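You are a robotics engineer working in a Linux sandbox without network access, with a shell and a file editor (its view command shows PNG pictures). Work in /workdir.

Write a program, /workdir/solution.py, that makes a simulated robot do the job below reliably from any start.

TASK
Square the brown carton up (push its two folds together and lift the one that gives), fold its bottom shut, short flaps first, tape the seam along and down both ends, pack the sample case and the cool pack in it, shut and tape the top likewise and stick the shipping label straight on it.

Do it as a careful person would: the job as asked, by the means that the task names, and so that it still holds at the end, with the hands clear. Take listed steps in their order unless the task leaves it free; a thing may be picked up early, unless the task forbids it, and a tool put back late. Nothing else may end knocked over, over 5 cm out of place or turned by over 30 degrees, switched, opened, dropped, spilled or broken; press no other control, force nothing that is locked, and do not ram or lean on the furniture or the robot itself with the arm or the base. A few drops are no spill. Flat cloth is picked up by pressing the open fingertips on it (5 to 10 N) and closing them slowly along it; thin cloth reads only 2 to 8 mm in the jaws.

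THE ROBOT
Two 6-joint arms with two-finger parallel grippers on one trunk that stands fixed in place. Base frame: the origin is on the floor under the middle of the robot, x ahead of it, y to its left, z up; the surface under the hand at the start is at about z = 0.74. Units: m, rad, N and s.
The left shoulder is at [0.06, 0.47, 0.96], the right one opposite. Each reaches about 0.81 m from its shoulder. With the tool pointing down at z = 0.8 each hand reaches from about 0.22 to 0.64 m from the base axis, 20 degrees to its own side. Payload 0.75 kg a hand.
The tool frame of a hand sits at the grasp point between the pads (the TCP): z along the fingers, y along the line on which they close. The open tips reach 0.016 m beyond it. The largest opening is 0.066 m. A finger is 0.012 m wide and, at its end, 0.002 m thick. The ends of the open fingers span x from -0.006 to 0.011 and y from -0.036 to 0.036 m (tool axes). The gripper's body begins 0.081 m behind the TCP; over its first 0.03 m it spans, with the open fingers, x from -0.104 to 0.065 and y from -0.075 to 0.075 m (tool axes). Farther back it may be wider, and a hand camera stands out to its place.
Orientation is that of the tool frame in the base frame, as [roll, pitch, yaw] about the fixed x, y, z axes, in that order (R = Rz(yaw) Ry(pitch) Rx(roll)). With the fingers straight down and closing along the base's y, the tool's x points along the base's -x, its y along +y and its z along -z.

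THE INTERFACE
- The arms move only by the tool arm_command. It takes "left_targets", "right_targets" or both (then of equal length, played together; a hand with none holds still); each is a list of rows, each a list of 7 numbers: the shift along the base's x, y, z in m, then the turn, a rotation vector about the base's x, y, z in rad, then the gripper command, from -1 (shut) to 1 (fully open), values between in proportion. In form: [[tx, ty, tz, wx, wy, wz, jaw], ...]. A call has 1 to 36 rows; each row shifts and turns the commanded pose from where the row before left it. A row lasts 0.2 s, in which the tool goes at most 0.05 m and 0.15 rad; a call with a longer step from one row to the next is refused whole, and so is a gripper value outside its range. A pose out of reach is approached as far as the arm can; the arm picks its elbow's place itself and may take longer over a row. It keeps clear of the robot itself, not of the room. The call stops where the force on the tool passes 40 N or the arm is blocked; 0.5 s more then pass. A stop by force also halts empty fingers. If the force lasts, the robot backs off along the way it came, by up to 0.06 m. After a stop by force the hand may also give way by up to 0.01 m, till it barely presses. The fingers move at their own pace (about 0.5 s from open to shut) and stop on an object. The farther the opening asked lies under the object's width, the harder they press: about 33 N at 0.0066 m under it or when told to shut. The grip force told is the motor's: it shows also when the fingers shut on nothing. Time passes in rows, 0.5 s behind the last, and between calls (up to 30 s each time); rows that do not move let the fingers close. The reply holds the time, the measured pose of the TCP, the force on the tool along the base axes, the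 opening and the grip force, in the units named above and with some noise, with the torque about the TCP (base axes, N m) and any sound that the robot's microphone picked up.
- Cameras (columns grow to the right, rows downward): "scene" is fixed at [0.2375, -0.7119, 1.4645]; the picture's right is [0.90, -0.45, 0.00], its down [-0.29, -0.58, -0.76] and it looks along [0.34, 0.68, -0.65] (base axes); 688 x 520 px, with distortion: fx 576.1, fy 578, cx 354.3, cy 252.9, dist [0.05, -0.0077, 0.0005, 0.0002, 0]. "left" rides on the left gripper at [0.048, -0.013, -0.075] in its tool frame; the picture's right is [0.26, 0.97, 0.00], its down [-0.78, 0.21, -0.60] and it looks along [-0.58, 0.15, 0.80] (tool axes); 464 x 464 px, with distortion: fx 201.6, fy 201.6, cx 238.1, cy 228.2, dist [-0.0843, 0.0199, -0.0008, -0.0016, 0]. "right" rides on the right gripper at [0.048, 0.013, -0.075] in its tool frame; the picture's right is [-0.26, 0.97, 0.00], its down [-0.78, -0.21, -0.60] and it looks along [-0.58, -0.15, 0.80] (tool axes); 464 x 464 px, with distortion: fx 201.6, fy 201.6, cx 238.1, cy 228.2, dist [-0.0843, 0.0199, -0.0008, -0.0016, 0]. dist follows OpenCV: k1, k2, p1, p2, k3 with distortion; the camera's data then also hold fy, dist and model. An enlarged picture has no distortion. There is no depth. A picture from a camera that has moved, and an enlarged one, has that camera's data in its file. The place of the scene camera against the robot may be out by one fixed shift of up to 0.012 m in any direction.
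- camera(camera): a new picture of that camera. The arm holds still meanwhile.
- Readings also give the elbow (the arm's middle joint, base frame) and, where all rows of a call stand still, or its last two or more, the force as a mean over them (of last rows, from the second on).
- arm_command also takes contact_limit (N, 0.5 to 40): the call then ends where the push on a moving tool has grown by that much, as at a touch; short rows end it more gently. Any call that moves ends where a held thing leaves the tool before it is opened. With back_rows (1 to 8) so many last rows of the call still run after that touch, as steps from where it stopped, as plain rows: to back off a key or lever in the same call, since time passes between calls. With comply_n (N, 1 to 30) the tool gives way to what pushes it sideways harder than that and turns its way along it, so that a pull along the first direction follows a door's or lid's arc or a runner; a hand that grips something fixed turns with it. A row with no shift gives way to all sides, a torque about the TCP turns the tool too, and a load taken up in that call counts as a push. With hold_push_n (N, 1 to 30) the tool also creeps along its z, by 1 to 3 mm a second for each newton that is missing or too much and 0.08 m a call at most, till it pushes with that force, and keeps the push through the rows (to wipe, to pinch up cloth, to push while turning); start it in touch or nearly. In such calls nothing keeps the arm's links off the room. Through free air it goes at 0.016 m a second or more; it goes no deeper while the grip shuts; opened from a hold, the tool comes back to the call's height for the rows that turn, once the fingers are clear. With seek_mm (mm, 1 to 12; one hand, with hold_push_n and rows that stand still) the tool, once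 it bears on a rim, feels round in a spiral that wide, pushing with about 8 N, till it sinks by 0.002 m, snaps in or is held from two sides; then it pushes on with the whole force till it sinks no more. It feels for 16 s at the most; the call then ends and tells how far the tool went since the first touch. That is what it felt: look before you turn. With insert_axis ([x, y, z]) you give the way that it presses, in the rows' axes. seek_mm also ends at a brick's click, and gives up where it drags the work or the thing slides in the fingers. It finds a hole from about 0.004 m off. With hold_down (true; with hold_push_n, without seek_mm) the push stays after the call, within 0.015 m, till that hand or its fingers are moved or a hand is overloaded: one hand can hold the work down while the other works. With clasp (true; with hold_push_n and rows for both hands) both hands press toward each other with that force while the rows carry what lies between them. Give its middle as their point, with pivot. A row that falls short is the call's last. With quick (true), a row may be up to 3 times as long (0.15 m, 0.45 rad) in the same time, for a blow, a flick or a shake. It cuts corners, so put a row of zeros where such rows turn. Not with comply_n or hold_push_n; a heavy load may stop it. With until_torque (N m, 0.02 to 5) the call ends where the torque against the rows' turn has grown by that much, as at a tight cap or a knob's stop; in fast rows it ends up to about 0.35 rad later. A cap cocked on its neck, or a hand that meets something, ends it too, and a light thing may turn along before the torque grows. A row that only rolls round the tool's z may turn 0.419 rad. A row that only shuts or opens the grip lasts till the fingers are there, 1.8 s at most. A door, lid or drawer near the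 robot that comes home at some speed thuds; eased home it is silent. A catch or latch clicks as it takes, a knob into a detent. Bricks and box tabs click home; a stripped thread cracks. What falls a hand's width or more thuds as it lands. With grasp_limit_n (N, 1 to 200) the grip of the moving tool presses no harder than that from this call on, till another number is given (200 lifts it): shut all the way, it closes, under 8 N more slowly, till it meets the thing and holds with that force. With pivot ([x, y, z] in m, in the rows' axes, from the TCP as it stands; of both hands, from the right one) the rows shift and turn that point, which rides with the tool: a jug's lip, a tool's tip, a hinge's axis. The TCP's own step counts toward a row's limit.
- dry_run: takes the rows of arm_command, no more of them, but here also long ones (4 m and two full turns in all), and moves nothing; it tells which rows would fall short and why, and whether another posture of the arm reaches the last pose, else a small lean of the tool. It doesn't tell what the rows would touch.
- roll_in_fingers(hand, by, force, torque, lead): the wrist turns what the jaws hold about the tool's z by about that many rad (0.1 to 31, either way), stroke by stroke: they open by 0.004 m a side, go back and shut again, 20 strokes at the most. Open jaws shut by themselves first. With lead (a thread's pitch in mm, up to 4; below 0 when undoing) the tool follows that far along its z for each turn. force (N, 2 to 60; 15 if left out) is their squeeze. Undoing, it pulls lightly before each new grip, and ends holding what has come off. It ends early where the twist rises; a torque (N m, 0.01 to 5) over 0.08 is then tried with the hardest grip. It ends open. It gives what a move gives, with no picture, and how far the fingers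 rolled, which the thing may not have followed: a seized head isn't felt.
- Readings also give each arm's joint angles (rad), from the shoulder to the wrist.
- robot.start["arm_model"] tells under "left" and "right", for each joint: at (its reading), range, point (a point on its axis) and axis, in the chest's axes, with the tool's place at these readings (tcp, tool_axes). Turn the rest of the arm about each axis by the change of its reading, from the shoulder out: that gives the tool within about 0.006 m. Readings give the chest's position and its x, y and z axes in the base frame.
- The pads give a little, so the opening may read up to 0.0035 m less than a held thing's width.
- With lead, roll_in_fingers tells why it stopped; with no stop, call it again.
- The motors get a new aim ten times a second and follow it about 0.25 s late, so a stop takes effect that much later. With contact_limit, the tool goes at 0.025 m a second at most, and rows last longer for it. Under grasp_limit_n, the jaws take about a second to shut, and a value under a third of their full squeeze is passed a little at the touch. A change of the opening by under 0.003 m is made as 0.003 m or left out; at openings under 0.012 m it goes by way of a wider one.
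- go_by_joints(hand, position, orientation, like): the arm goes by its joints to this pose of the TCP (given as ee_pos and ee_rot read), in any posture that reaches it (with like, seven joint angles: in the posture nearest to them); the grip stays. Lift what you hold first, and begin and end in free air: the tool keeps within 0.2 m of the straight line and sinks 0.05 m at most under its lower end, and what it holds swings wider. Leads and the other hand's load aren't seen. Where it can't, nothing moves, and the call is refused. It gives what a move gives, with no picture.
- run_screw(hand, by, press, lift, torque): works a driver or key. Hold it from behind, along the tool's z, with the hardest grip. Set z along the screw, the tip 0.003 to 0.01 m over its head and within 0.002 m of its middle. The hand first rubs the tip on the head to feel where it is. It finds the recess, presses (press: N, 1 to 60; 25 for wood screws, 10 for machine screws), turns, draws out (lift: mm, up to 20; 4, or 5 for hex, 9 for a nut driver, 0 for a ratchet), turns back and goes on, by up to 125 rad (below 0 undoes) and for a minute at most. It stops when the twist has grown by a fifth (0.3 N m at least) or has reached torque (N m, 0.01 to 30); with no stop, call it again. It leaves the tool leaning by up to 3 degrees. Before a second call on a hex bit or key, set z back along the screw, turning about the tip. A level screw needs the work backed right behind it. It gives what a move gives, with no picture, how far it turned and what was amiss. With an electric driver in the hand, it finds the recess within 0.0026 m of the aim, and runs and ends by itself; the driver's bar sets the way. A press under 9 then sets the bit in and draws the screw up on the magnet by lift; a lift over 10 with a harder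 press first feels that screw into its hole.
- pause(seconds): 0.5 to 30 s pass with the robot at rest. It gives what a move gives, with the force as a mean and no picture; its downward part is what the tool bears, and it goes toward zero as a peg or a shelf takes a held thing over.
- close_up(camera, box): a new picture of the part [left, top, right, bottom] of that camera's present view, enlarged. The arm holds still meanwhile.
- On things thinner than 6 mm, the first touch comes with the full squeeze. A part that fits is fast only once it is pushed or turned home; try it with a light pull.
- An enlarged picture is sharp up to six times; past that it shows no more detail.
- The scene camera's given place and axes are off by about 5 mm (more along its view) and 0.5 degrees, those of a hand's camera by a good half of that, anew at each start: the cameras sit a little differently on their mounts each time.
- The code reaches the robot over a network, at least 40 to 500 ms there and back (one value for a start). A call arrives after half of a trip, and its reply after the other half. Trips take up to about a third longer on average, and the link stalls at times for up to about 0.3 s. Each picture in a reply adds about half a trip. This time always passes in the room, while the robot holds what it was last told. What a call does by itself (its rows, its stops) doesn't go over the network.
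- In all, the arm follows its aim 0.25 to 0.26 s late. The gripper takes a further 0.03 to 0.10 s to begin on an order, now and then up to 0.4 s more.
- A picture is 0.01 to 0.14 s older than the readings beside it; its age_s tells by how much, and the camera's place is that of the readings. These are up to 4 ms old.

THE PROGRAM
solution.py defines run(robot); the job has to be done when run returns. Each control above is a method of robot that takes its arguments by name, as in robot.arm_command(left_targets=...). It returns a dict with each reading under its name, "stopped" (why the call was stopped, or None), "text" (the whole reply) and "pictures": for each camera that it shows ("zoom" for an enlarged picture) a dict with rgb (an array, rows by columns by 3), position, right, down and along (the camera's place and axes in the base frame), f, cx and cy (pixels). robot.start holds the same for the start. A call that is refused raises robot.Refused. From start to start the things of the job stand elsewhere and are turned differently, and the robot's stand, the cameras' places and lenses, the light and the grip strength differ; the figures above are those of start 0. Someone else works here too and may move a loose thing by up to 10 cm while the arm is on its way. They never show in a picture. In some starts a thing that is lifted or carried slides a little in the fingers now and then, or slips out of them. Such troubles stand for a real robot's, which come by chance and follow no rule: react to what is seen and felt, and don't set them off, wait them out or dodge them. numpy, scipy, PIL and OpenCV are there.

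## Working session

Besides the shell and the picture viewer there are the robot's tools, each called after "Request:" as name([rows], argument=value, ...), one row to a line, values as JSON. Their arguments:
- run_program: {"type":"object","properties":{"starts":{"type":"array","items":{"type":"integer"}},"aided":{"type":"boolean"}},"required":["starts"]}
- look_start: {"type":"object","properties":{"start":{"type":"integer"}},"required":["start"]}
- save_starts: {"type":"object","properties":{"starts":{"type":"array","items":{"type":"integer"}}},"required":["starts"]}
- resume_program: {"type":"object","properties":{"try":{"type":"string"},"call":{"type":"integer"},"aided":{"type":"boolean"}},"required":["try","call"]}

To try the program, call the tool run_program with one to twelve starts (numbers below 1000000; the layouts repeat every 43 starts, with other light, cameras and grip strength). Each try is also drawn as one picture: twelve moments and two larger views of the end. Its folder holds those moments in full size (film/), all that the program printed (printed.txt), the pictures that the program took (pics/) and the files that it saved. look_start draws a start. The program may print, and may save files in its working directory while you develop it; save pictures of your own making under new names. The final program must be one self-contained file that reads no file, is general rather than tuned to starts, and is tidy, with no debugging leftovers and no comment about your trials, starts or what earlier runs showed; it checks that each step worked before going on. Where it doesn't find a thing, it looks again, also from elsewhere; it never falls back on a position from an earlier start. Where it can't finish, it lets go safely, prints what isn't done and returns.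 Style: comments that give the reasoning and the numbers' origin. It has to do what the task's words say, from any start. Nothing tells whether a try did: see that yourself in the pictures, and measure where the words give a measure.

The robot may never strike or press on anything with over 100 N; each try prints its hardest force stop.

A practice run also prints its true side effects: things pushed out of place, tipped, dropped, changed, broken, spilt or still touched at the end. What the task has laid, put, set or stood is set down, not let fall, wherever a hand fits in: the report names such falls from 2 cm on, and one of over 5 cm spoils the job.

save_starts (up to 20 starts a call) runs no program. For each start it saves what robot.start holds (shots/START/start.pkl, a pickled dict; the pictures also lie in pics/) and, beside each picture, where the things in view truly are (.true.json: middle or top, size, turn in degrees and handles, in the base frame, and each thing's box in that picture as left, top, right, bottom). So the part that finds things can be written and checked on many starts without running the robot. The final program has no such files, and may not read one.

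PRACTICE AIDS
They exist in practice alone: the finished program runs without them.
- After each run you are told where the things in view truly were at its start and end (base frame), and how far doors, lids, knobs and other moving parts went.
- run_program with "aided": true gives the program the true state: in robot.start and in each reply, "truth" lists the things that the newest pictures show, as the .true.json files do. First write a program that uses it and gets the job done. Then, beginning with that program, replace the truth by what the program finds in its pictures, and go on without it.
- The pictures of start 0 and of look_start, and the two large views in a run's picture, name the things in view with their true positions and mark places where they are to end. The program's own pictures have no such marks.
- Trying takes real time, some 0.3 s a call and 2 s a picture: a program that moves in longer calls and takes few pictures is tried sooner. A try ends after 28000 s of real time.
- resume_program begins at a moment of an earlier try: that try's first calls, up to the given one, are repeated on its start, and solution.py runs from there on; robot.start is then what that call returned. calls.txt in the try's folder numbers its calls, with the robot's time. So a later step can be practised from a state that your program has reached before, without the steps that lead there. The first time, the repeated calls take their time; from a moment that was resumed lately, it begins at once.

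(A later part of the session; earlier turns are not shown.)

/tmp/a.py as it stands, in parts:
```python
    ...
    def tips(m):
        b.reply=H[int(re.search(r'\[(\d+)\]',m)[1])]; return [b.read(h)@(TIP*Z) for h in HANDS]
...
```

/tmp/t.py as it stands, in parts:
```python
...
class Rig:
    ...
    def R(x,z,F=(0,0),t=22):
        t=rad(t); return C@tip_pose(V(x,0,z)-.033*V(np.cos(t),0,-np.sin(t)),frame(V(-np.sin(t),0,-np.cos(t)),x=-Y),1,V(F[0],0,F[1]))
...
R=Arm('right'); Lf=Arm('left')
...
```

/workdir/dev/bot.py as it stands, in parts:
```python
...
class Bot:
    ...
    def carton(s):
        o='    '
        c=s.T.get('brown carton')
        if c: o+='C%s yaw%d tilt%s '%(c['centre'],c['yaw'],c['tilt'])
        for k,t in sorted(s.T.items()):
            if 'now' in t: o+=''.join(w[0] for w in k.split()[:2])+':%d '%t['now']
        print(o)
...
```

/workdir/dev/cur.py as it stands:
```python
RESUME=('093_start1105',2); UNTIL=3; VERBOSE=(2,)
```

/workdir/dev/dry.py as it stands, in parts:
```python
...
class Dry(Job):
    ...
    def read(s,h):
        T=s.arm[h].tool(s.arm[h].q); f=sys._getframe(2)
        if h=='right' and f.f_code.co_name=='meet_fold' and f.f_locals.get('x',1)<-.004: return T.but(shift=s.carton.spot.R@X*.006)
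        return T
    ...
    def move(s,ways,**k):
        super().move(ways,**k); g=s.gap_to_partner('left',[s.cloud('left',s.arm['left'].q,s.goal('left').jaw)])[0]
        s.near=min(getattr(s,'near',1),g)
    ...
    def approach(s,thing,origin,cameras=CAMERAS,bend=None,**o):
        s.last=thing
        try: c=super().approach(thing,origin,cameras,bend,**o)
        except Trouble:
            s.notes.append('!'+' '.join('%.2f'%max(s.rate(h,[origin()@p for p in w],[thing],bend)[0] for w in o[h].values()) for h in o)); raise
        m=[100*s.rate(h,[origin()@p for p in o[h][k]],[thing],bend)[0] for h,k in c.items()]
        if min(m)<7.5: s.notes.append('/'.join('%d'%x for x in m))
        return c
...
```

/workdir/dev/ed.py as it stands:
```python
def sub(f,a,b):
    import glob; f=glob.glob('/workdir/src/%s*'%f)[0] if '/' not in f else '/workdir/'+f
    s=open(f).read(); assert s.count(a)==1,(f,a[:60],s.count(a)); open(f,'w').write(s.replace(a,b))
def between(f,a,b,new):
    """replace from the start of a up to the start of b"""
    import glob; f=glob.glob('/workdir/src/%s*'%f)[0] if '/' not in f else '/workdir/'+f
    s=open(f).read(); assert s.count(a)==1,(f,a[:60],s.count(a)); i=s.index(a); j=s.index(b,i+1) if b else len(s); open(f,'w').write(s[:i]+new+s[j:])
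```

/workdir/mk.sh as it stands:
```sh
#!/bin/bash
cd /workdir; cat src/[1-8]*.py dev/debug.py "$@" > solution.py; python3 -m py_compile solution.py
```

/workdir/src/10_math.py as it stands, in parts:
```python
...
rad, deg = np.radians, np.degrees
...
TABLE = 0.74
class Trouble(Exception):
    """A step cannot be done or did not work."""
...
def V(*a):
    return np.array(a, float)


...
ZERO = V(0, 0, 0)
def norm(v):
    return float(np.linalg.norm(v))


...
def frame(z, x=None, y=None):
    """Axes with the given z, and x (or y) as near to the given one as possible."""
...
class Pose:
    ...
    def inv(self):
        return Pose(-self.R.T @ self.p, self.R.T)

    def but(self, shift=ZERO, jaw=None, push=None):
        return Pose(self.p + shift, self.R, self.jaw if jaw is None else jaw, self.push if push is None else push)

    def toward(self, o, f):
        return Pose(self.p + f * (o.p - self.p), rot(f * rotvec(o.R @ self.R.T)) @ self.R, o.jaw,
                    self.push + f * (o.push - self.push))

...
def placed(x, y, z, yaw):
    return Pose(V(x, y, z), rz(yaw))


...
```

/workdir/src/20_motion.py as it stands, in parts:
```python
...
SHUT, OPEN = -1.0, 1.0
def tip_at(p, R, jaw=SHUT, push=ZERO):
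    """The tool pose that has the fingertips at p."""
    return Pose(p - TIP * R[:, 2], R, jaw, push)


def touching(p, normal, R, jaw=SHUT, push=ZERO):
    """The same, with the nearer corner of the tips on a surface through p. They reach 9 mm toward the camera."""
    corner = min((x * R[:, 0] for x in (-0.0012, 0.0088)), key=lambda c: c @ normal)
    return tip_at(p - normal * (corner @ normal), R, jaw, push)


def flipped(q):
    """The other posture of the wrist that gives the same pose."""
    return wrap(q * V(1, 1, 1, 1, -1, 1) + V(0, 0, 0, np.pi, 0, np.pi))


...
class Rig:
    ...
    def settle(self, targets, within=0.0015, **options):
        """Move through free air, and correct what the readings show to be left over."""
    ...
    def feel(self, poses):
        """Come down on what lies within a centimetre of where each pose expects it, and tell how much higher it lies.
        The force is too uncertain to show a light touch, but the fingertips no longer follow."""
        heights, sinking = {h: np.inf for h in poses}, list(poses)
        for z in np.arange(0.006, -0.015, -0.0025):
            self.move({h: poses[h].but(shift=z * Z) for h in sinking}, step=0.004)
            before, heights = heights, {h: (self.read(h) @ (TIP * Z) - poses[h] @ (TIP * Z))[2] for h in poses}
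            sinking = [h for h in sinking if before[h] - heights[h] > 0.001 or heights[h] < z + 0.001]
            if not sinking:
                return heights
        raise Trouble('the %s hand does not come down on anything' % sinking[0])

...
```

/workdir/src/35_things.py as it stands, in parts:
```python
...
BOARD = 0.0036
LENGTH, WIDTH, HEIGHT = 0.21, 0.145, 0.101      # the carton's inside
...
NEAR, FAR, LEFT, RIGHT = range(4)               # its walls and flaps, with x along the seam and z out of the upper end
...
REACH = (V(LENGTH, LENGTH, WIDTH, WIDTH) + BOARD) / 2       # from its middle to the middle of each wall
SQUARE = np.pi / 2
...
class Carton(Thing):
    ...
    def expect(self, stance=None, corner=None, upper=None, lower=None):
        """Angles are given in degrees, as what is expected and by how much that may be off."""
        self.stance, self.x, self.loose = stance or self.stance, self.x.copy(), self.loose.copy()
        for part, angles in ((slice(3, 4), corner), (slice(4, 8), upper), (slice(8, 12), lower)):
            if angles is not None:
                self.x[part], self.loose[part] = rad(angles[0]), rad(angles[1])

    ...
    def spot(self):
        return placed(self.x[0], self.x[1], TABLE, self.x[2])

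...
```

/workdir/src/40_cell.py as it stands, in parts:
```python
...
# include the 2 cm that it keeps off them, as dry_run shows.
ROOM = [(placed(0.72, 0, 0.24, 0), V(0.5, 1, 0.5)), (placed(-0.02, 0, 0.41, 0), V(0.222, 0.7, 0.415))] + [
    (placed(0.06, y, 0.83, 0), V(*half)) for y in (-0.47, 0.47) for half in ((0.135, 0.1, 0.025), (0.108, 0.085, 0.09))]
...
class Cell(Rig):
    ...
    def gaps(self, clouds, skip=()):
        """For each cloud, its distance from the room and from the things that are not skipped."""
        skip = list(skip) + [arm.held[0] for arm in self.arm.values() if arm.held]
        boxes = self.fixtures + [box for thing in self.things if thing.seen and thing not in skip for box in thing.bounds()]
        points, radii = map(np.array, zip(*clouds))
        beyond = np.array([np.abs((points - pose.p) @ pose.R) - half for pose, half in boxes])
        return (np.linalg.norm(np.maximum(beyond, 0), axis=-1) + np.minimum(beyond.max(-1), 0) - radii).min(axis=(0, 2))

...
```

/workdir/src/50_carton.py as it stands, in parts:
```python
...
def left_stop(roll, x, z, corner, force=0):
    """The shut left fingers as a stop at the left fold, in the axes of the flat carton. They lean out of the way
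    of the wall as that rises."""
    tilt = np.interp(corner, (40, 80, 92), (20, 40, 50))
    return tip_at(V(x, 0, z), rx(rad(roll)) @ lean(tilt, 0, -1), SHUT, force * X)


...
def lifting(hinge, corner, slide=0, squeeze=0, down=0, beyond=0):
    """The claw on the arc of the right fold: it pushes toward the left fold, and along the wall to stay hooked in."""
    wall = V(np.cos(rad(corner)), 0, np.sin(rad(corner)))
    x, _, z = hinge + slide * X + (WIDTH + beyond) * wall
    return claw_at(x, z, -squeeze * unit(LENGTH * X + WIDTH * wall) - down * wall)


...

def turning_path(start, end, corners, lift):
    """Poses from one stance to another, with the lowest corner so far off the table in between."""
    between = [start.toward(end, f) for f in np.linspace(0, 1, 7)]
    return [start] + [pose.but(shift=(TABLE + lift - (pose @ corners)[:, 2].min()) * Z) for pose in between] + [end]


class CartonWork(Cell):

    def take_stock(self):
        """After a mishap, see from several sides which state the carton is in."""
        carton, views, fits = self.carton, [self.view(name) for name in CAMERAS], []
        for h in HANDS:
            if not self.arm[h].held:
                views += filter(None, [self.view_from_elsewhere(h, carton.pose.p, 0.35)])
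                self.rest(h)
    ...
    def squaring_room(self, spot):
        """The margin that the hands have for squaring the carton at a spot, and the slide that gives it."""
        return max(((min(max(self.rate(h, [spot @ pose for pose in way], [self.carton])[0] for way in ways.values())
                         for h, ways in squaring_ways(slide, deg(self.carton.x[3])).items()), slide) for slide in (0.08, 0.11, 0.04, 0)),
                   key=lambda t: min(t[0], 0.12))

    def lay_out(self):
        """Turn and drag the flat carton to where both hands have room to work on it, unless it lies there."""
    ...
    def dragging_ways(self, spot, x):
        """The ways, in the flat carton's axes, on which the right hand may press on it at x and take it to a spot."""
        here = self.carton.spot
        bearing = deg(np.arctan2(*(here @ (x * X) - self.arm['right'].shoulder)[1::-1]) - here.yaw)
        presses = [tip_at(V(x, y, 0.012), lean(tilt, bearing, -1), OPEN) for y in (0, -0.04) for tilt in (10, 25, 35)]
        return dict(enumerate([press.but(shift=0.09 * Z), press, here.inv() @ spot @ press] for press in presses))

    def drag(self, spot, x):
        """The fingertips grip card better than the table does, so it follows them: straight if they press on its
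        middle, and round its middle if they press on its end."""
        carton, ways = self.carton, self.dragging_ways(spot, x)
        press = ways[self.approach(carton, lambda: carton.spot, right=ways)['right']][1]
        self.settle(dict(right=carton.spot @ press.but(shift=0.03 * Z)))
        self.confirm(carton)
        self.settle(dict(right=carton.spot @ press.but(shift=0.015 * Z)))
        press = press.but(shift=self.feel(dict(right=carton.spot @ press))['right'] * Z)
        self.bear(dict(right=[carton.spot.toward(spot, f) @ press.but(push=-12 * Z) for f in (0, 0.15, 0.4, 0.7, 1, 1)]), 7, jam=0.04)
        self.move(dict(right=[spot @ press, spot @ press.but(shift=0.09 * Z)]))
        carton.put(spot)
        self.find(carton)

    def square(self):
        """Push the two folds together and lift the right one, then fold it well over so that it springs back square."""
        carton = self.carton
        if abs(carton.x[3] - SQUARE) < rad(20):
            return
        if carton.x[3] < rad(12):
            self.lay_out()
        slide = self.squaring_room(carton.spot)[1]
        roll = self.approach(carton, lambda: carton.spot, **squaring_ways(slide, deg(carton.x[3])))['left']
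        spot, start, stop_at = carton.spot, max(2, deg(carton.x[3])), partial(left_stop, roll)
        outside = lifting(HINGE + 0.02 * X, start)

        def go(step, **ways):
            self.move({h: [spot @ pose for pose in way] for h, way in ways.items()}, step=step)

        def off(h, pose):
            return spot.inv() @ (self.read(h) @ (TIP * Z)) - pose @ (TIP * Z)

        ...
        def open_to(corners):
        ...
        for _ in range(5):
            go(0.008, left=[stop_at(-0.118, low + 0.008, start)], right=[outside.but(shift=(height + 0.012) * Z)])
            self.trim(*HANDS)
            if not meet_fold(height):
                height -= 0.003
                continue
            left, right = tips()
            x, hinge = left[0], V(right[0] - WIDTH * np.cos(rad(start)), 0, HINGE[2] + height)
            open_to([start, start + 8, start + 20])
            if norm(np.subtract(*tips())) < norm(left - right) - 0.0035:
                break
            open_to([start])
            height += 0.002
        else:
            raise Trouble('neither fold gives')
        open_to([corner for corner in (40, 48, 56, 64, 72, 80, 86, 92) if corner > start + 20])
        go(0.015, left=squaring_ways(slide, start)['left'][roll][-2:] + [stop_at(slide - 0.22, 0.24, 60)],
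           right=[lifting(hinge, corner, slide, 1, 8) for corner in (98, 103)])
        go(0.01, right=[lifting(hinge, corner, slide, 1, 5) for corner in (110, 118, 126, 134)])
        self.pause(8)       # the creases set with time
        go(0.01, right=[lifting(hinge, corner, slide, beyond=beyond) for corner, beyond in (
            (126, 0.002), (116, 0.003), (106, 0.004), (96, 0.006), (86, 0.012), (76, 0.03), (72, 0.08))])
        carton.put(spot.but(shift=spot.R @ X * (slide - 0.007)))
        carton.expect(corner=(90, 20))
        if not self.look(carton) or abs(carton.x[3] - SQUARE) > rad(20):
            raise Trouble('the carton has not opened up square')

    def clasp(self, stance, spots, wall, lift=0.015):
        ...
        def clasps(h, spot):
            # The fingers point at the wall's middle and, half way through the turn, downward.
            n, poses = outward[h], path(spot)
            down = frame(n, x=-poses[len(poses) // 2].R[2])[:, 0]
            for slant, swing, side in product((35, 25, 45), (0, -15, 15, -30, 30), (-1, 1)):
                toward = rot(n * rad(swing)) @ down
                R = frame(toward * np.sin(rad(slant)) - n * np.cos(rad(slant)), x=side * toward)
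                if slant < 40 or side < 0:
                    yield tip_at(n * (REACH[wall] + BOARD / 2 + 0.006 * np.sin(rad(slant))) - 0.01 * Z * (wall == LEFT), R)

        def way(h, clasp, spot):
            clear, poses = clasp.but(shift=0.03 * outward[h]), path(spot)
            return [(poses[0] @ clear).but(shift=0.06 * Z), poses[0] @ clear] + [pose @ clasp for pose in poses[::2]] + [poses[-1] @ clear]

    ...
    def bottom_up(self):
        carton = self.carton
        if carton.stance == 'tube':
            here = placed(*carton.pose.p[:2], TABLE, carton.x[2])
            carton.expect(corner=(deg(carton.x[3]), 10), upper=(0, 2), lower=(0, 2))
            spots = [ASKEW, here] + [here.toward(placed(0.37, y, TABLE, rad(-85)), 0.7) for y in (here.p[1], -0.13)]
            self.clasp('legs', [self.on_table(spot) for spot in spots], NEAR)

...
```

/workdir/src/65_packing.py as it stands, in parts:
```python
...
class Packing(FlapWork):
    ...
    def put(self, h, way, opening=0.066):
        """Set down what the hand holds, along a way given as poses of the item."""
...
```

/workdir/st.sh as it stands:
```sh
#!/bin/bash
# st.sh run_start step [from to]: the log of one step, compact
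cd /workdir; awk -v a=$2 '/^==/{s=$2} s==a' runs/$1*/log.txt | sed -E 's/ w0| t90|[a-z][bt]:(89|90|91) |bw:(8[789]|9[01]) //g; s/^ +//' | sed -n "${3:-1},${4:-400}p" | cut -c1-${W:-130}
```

```bash
cd /workdir && cat > /tmp/e.py <<'E'
exec(open('/workdir/dev/ed.py').read())
sub('50','''    of the way of the wall''','''''') if 0 else None
sub('50','''They lean out of the way
    of the wall as that rises."""''','''They lean out of the way
    of the wall as that rises, and push a little downward so as not to ride over the fold."""''')
sub('50','''SHUT, force * X)''','''SHUT, force * V(1, 0, -0.2))''')
between('50','def turning_path','class CartonWork','''def turning_path(start, end, corners, lift):
    """Poses from one stance to another; in between, the corners keep so far off the table, and clear of the trunk."""
    between = [start.toward(end, f) for f in np.linspace(0, 1, 7)]
    return [start] + [pose.but(shift=V(max(0, TRUNK_FRONT - x), 0, TABLE + lift - z))
                      for pose in between for x, _, z in [(pose @ corners).min(0)]] + [end]


''')
sub('40','''ROOM = [(placed(0.72, 0, 0.24, 0), V(0.5, 1, 0.5)), (placed(-0.02, 0, 0.41, 0), V(0.222, 0.7, 0.415))] + [''',
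'''TRUNK_FRONT = 0.202
ROOM = [(placed(0.72, 0, 0.24, 0), V(0.5, 1, 0.5)), (placed(0, 0, 0.41, 0), V(TRUNK_FRONT, 0.7, 0.415))] + [''')
sub('50','''and the slide that gives it."""
''','''and the slide that gives it."""
        if self.gaps([(spot @ V((-0.118, 0, 0.015), (-0.13, 0, 0.015)), np.zeros(2))], [self.carton])[0] < 0.005:
            return -1, 0        # the left fingertips would not get down to the table
''')
sub('50','''        """The ways, in the flat carton's axes, on which the right hand may press on it at x and take it to a spot."""
        here = self.carton.spot
''','''        """The ways, in the carton's axes, on which the right hand may press it flat at x and take it to a spot."""
        here, corner = self.carton.spot, self.carton.x[3]
        risen = WIDTH * V(np.cos(corner) - 1, 0, np.sin(corner))
''')
sub('50','''[press.but(shift=0.09 * Z), press, here.inv() @ spot @ press] for press in presses))''',
'''[press.but(shift=risen + 0.085 * Z), press, here.inv() @ spot @ press] for press in presses))''')
sub('50','''        press = ways[self.approach(carton, lambda: carton.spot, right=ways)['right']][1]
        self.settle(dict(right=carton.spot @ press.but(shift=0.03 * Z)))
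''','''        above, press, _ = ways[self.approach(carton, lambda: carton.spot, right=ways)['right']]
        self.settle(dict(right=carton.spot @ above.but(shift=-0.06 * Z)))
''')
sub('50','''        self.move(dict(right=[spot @ press, spot @ press.but(shift=0.09 * Z)]))
        carton.put(spot)
''','''        self.move(dict(right=[spot @ press, spot @ above]))
        carton.put(spot)
        carton.expect(corner=(min(deg(carton.x[3]), 40), deg(carton.x[3]) / 3))
''')
sub('50','''        if abs(carton.x[3] - SQUARE) < rad(20):
            return
        if carton.x[3] < rad(12):
            self.lay_out()
        slide = self.squaring_room(carton.spot)[1]
''','''        if carton.x[3] > rad(80):
            return
        if carton.x[3] < rad(12) or self.squaring_room(carton.spot)[0] < 0:
            self.lay_out()
        room, slide = self.squaring_room(carton.spot)
        if room < -0.04:
            raise Trouble('there is no room to square the carton')
''')
sub('50','''            open_to([start, start + 8, start + 20])
            if norm(np.subtract(*tips())) < norm(left - right) - 0.0035:
                break
''','''            open_to([start, min(start + 8, 86), min(start + 20, 90)])
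            # The folds come 6 mm closer as it opens, and more if it stood open; far more means that a tip has slid over.
            closer = norm(left - right) - norm(np.subtract(*tips()))
            if closer > 0.018 + 0.03 * np.sin(rad(start)):
                raise Trouble('a fingertip has slid over its fold')
            if closer > 0.0035:
                break
''')
sub('50','''if corner > start + 20])
''','''if corner > min(start + 20, 90)])
        # Once the left hand is gone, only the claw's weight on the upright wall keeps the carton from sliding away.
        hinge = hinge + off('right', lifting(hinge, 92, slide))[2] * Z
        go(0.005, right=[lifting(hinge, 94, slide, 2, 9)])
''')
sub('50','''abs(carton.x[3] - SQUARE) > rad(20):
            raise Trouble('the carton has not opened''','''abs(carton.x[3] - SQUARE) > rad(10):
            raise Trouble('the carton has not opened''')
between('50','''                if slant < 40 or side < 0:''','''        def way(h, clasp, spot):''','''                if slant < 40 or side < 0:
                    yield tip_at(n * (REACH[wall] + BOARD / 2) + aside - leading_corner(R, n), R)

''')
sub('50','''            down = frame(n, x=-poses[len(poses) // 2].R[2])[:, 0]
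''','''            down = frame(n, x=-poses[len(poses) // 2].R[2])[:, 0]
            # The open tube is held off its middle, so that the squeeze works against its springing flat.
            aside = -0.01 * Z if wall == LEFT else 0.006 * n[0] * Y
''')
sub('50','''        if carton.stance == 'tube':
            here = placed''','''        if carton.stance == 'tube':
            self.square()
            here = placed''')
between('20','def touching','def flipped','''def leading_corner(R, normal):
    """The corner of the fingertips that meets a surface first. They reach 9 mm toward the camera."""
    return min((x * R[:, 0] for x in (-0.0012, 0.0088)), key=lambda corner: corner @ normal)


def touching(p, normal, R, jaw=SHUT, push=ZERO):
    """The tool pose that has the fingertips over p, their leading corner on a surface through p."""
    return tip_at(p - normal * (leading_corner(R, normal) @ normal), R, jaw, push)


''')
E
python3 /tmp/e.py; cat src/10_math.py | sed -n 1,120p | grep -v "^$" | head -100
```

```text
import re
from contextlib import suppress
from functools import partial
from itertools import product
import cv2
import numpy as np
from scipy.linalg import block_diag
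from scipy.spatial.distance import cdist
from scipy.spatial.transform import Rotation
rad, deg = np.radians, np.degrees
HANDS = ('left', 'right')
TABLE = 0.74
class Trouble(Exception):
    """A step cannot be done or did not work."""
# ---------------------------------------------------------------- geometry
def V(*a):
    return np.array(a, float)
X, Y, Z = np.eye(3)
ZERO = V(0, 0, 0)
def norm(v):
    return float(np.linalg.norm(v))
def unit(v):
    return np.asarray(v, float) / np.linalg.norm(v)
def rot(v):
    return cv2.Rodrigues(np.asarray(v, float))[0]
def rotvec(R):
    return Rotation.from_matrix(R).as_rotvec()
def rx(a):
    return rot(a * X)
def ry(a):
    return rot(a * Y)
def rz(a):
    return rot(a * Z)
def wrap(a, period=2 * np.pi):
    return (a + period / 2) % period - period / 2
def frame(z, x=None, y=None):
    """Axes with the given z, and x (or y) as near to the given one as possible."""
    z = unit(z)
    if x is None:
        x = np.cross(y, z)
    x = unit(x - z * (x @ z))
    return np.column_stack([x, np.cross(z, x), z])
class Pose:
    """A place and its axes. As a hand's target it also holds the jaw command (None: as before)
    and the force with which the hand is to push."""
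    def __init__(self, p, R, jaw=None, push=ZERO):
        self.p, self.R, self.jaw, self.push = np.asarray(p, float), R, jaw, push
    def __matmul__(self, o):
        if isinstance(o, Pose):
            return Pose(self.p + self.R @ o.p, self.R @ o.R, o.jaw, self.R @ o.push)
        return self.p + np.asarray(o, float) @ self.R.T
    def inv(self):
        return Pose(-self.R.T @ self.p, self.R.T)
    def but(self, shift=ZERO, jaw=None, push=None):
        return Pose(self.p + shift, self.R, self.jaw if jaw is None else jaw, self.push if push is None else push)
    def toward(self, o, f):
        return Pose(self.p + f * (o.p - self.p), rot(f * rotvec(o.R @ self.R.T)) @ self.R, o.jaw,
                    self.push + f * (o.push - self.push))
    @property
    def yaw(self):
        return float(np.arctan2(self.R[1, 0], self.R[0, 0]))
def placed(x, y, z, yaw):
    return Pose(V(x, y, z), rz(yaw))
def nudged(d):
    """A small shift and turn, given as six numbers."""
    return Pose(d[:3], rot(d[3:]))
def lean(tilt, azimuth, camera=1):
    """Tool axes tilted from straight down toward an azimuth (degrees), the camera on the upper (1) or lower side."""
    return rz(rad(azimuth)) @ ry(np.pi - rad(tilt)) @ rz(np.pi * (camera > 0))
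def dense(way, parts=3):
    return [a.toward(b, k / parts) for a, b in zip(way, way[1:]) for k in range(parts)] + [way[-1]]
def jaw_for(width):
    return 2 * width / 0.066 - 1
```

```bash
cd /workdir && W=170 ./st.sh 093_start1084 8 | head -20; (SEED=2 N=4 OMP_NUM_THREADS=1 python3 dev/dry.py 1 7 14 15 19 20 21 22 30 34 39 42 2>&1 | cut -c1-200)
```

```text
== 8 stand it upright (call 329, t 488, real 554)
[334] saw carton slr 0.79/184 [393 -131] -2 [88 90 90 90 90] e[1 -7 0] -85.7 | bt:1 
approach {'l': (0, 15), 'r': (0, 12)}
[340] saw carton slr 0.80/170 [392 -131] -3 [86 90 90 90 90] e[1 -6 0] -86.3 | bt:1 
[348] MISSED carton slr 0.37/74 0.22/39 0.28/54 0.29/57 
Could not stand it upright: the carton has not come along.
RETRY 348 [0.16 0.13 0.25 0.25]
[348]  |l[310 174 1046] e[1 1 2] F[1 -1 -2] w66 |r[313 -355 1037] e[0 0 0] F[1 1 -2] w66 C[382 -219 849] y90 t93 bt:1 
[358] saw carton slrlr 0.83/306 [382 -152] 1 [88 90 90 90 90] e[-4 -17 0] -49.8 | bt:1 
[358] MISSED carton slrlr 0.34/149 0.31/123 0.35/139 0.34/135 
[363] saw carton slr 0.79/184 [383 -151] 1 [88 90 90 90 90] e[-3 -17 0] -49.9 | bt:1 
approach {'l': (0, 16), 'r': (0, 12)}
[369] saw carton slr 0.80/169 [380 -149] 1 [86 90 90 90 90] e[-7 -15 0] -50.1 | bt:1 
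[381] saw carton slr 0.92/167 [398 -148] -0 [87 90 90 90 90] e[0 -3 0] -0.1 | bt:1 
1: drag[-3. 40.]0 <square t>
7: drag[0. 0.]10 drag[ -1. -20.]0 <square t>
14: 4/18 <square t> 2/18 <turn it >
15: drag[-76. -40.]0 <square t>
19: drag[ 32. -20.]0 <square t>
20: drag[0. 0.]-34 3/25 <square t>
21: drag[ 40. -20.]0 7/4 <square t>
22: 10/1 <square t>
30: drag[0. 0.]-32 2 <square t>
34: drag[0. 0.]-13 drag[-32. -20.]0 4/16 <square t>
39: drag[-11.  20.]0 5/12 <square t>
42: drag[-11.  20.]0 5/7 <square t>
```

```bash
cd /workdir && python3 - <<'E'
exec(open('/workdir/dev/ed.py').read())
sub('20','before[h] - heights[h] > 0.001 or','before[h] - heights[h] > 0.0005 or')
E
echo "VERBOSE=(1,5,13,15)" > dev/cur.py; ./mk.sh dev/cur.py; OMP_NUM_THREADS=1 python3 dev/dry.py 19 25 2>&1 | cut -c1-200
```

```text
19: drag[ 17. -20.]0 <square t> 25/5 <turn it > arms-1 <tape the> (5) <pack the> (4) arms-1 <tape the> arms-1 <stick th>
25: drag[ 3. 40.]0 <square t> arms-1 <tape the> (5) <pack the> (4) arms-1 <tape the> arms-1 <stick th>
```

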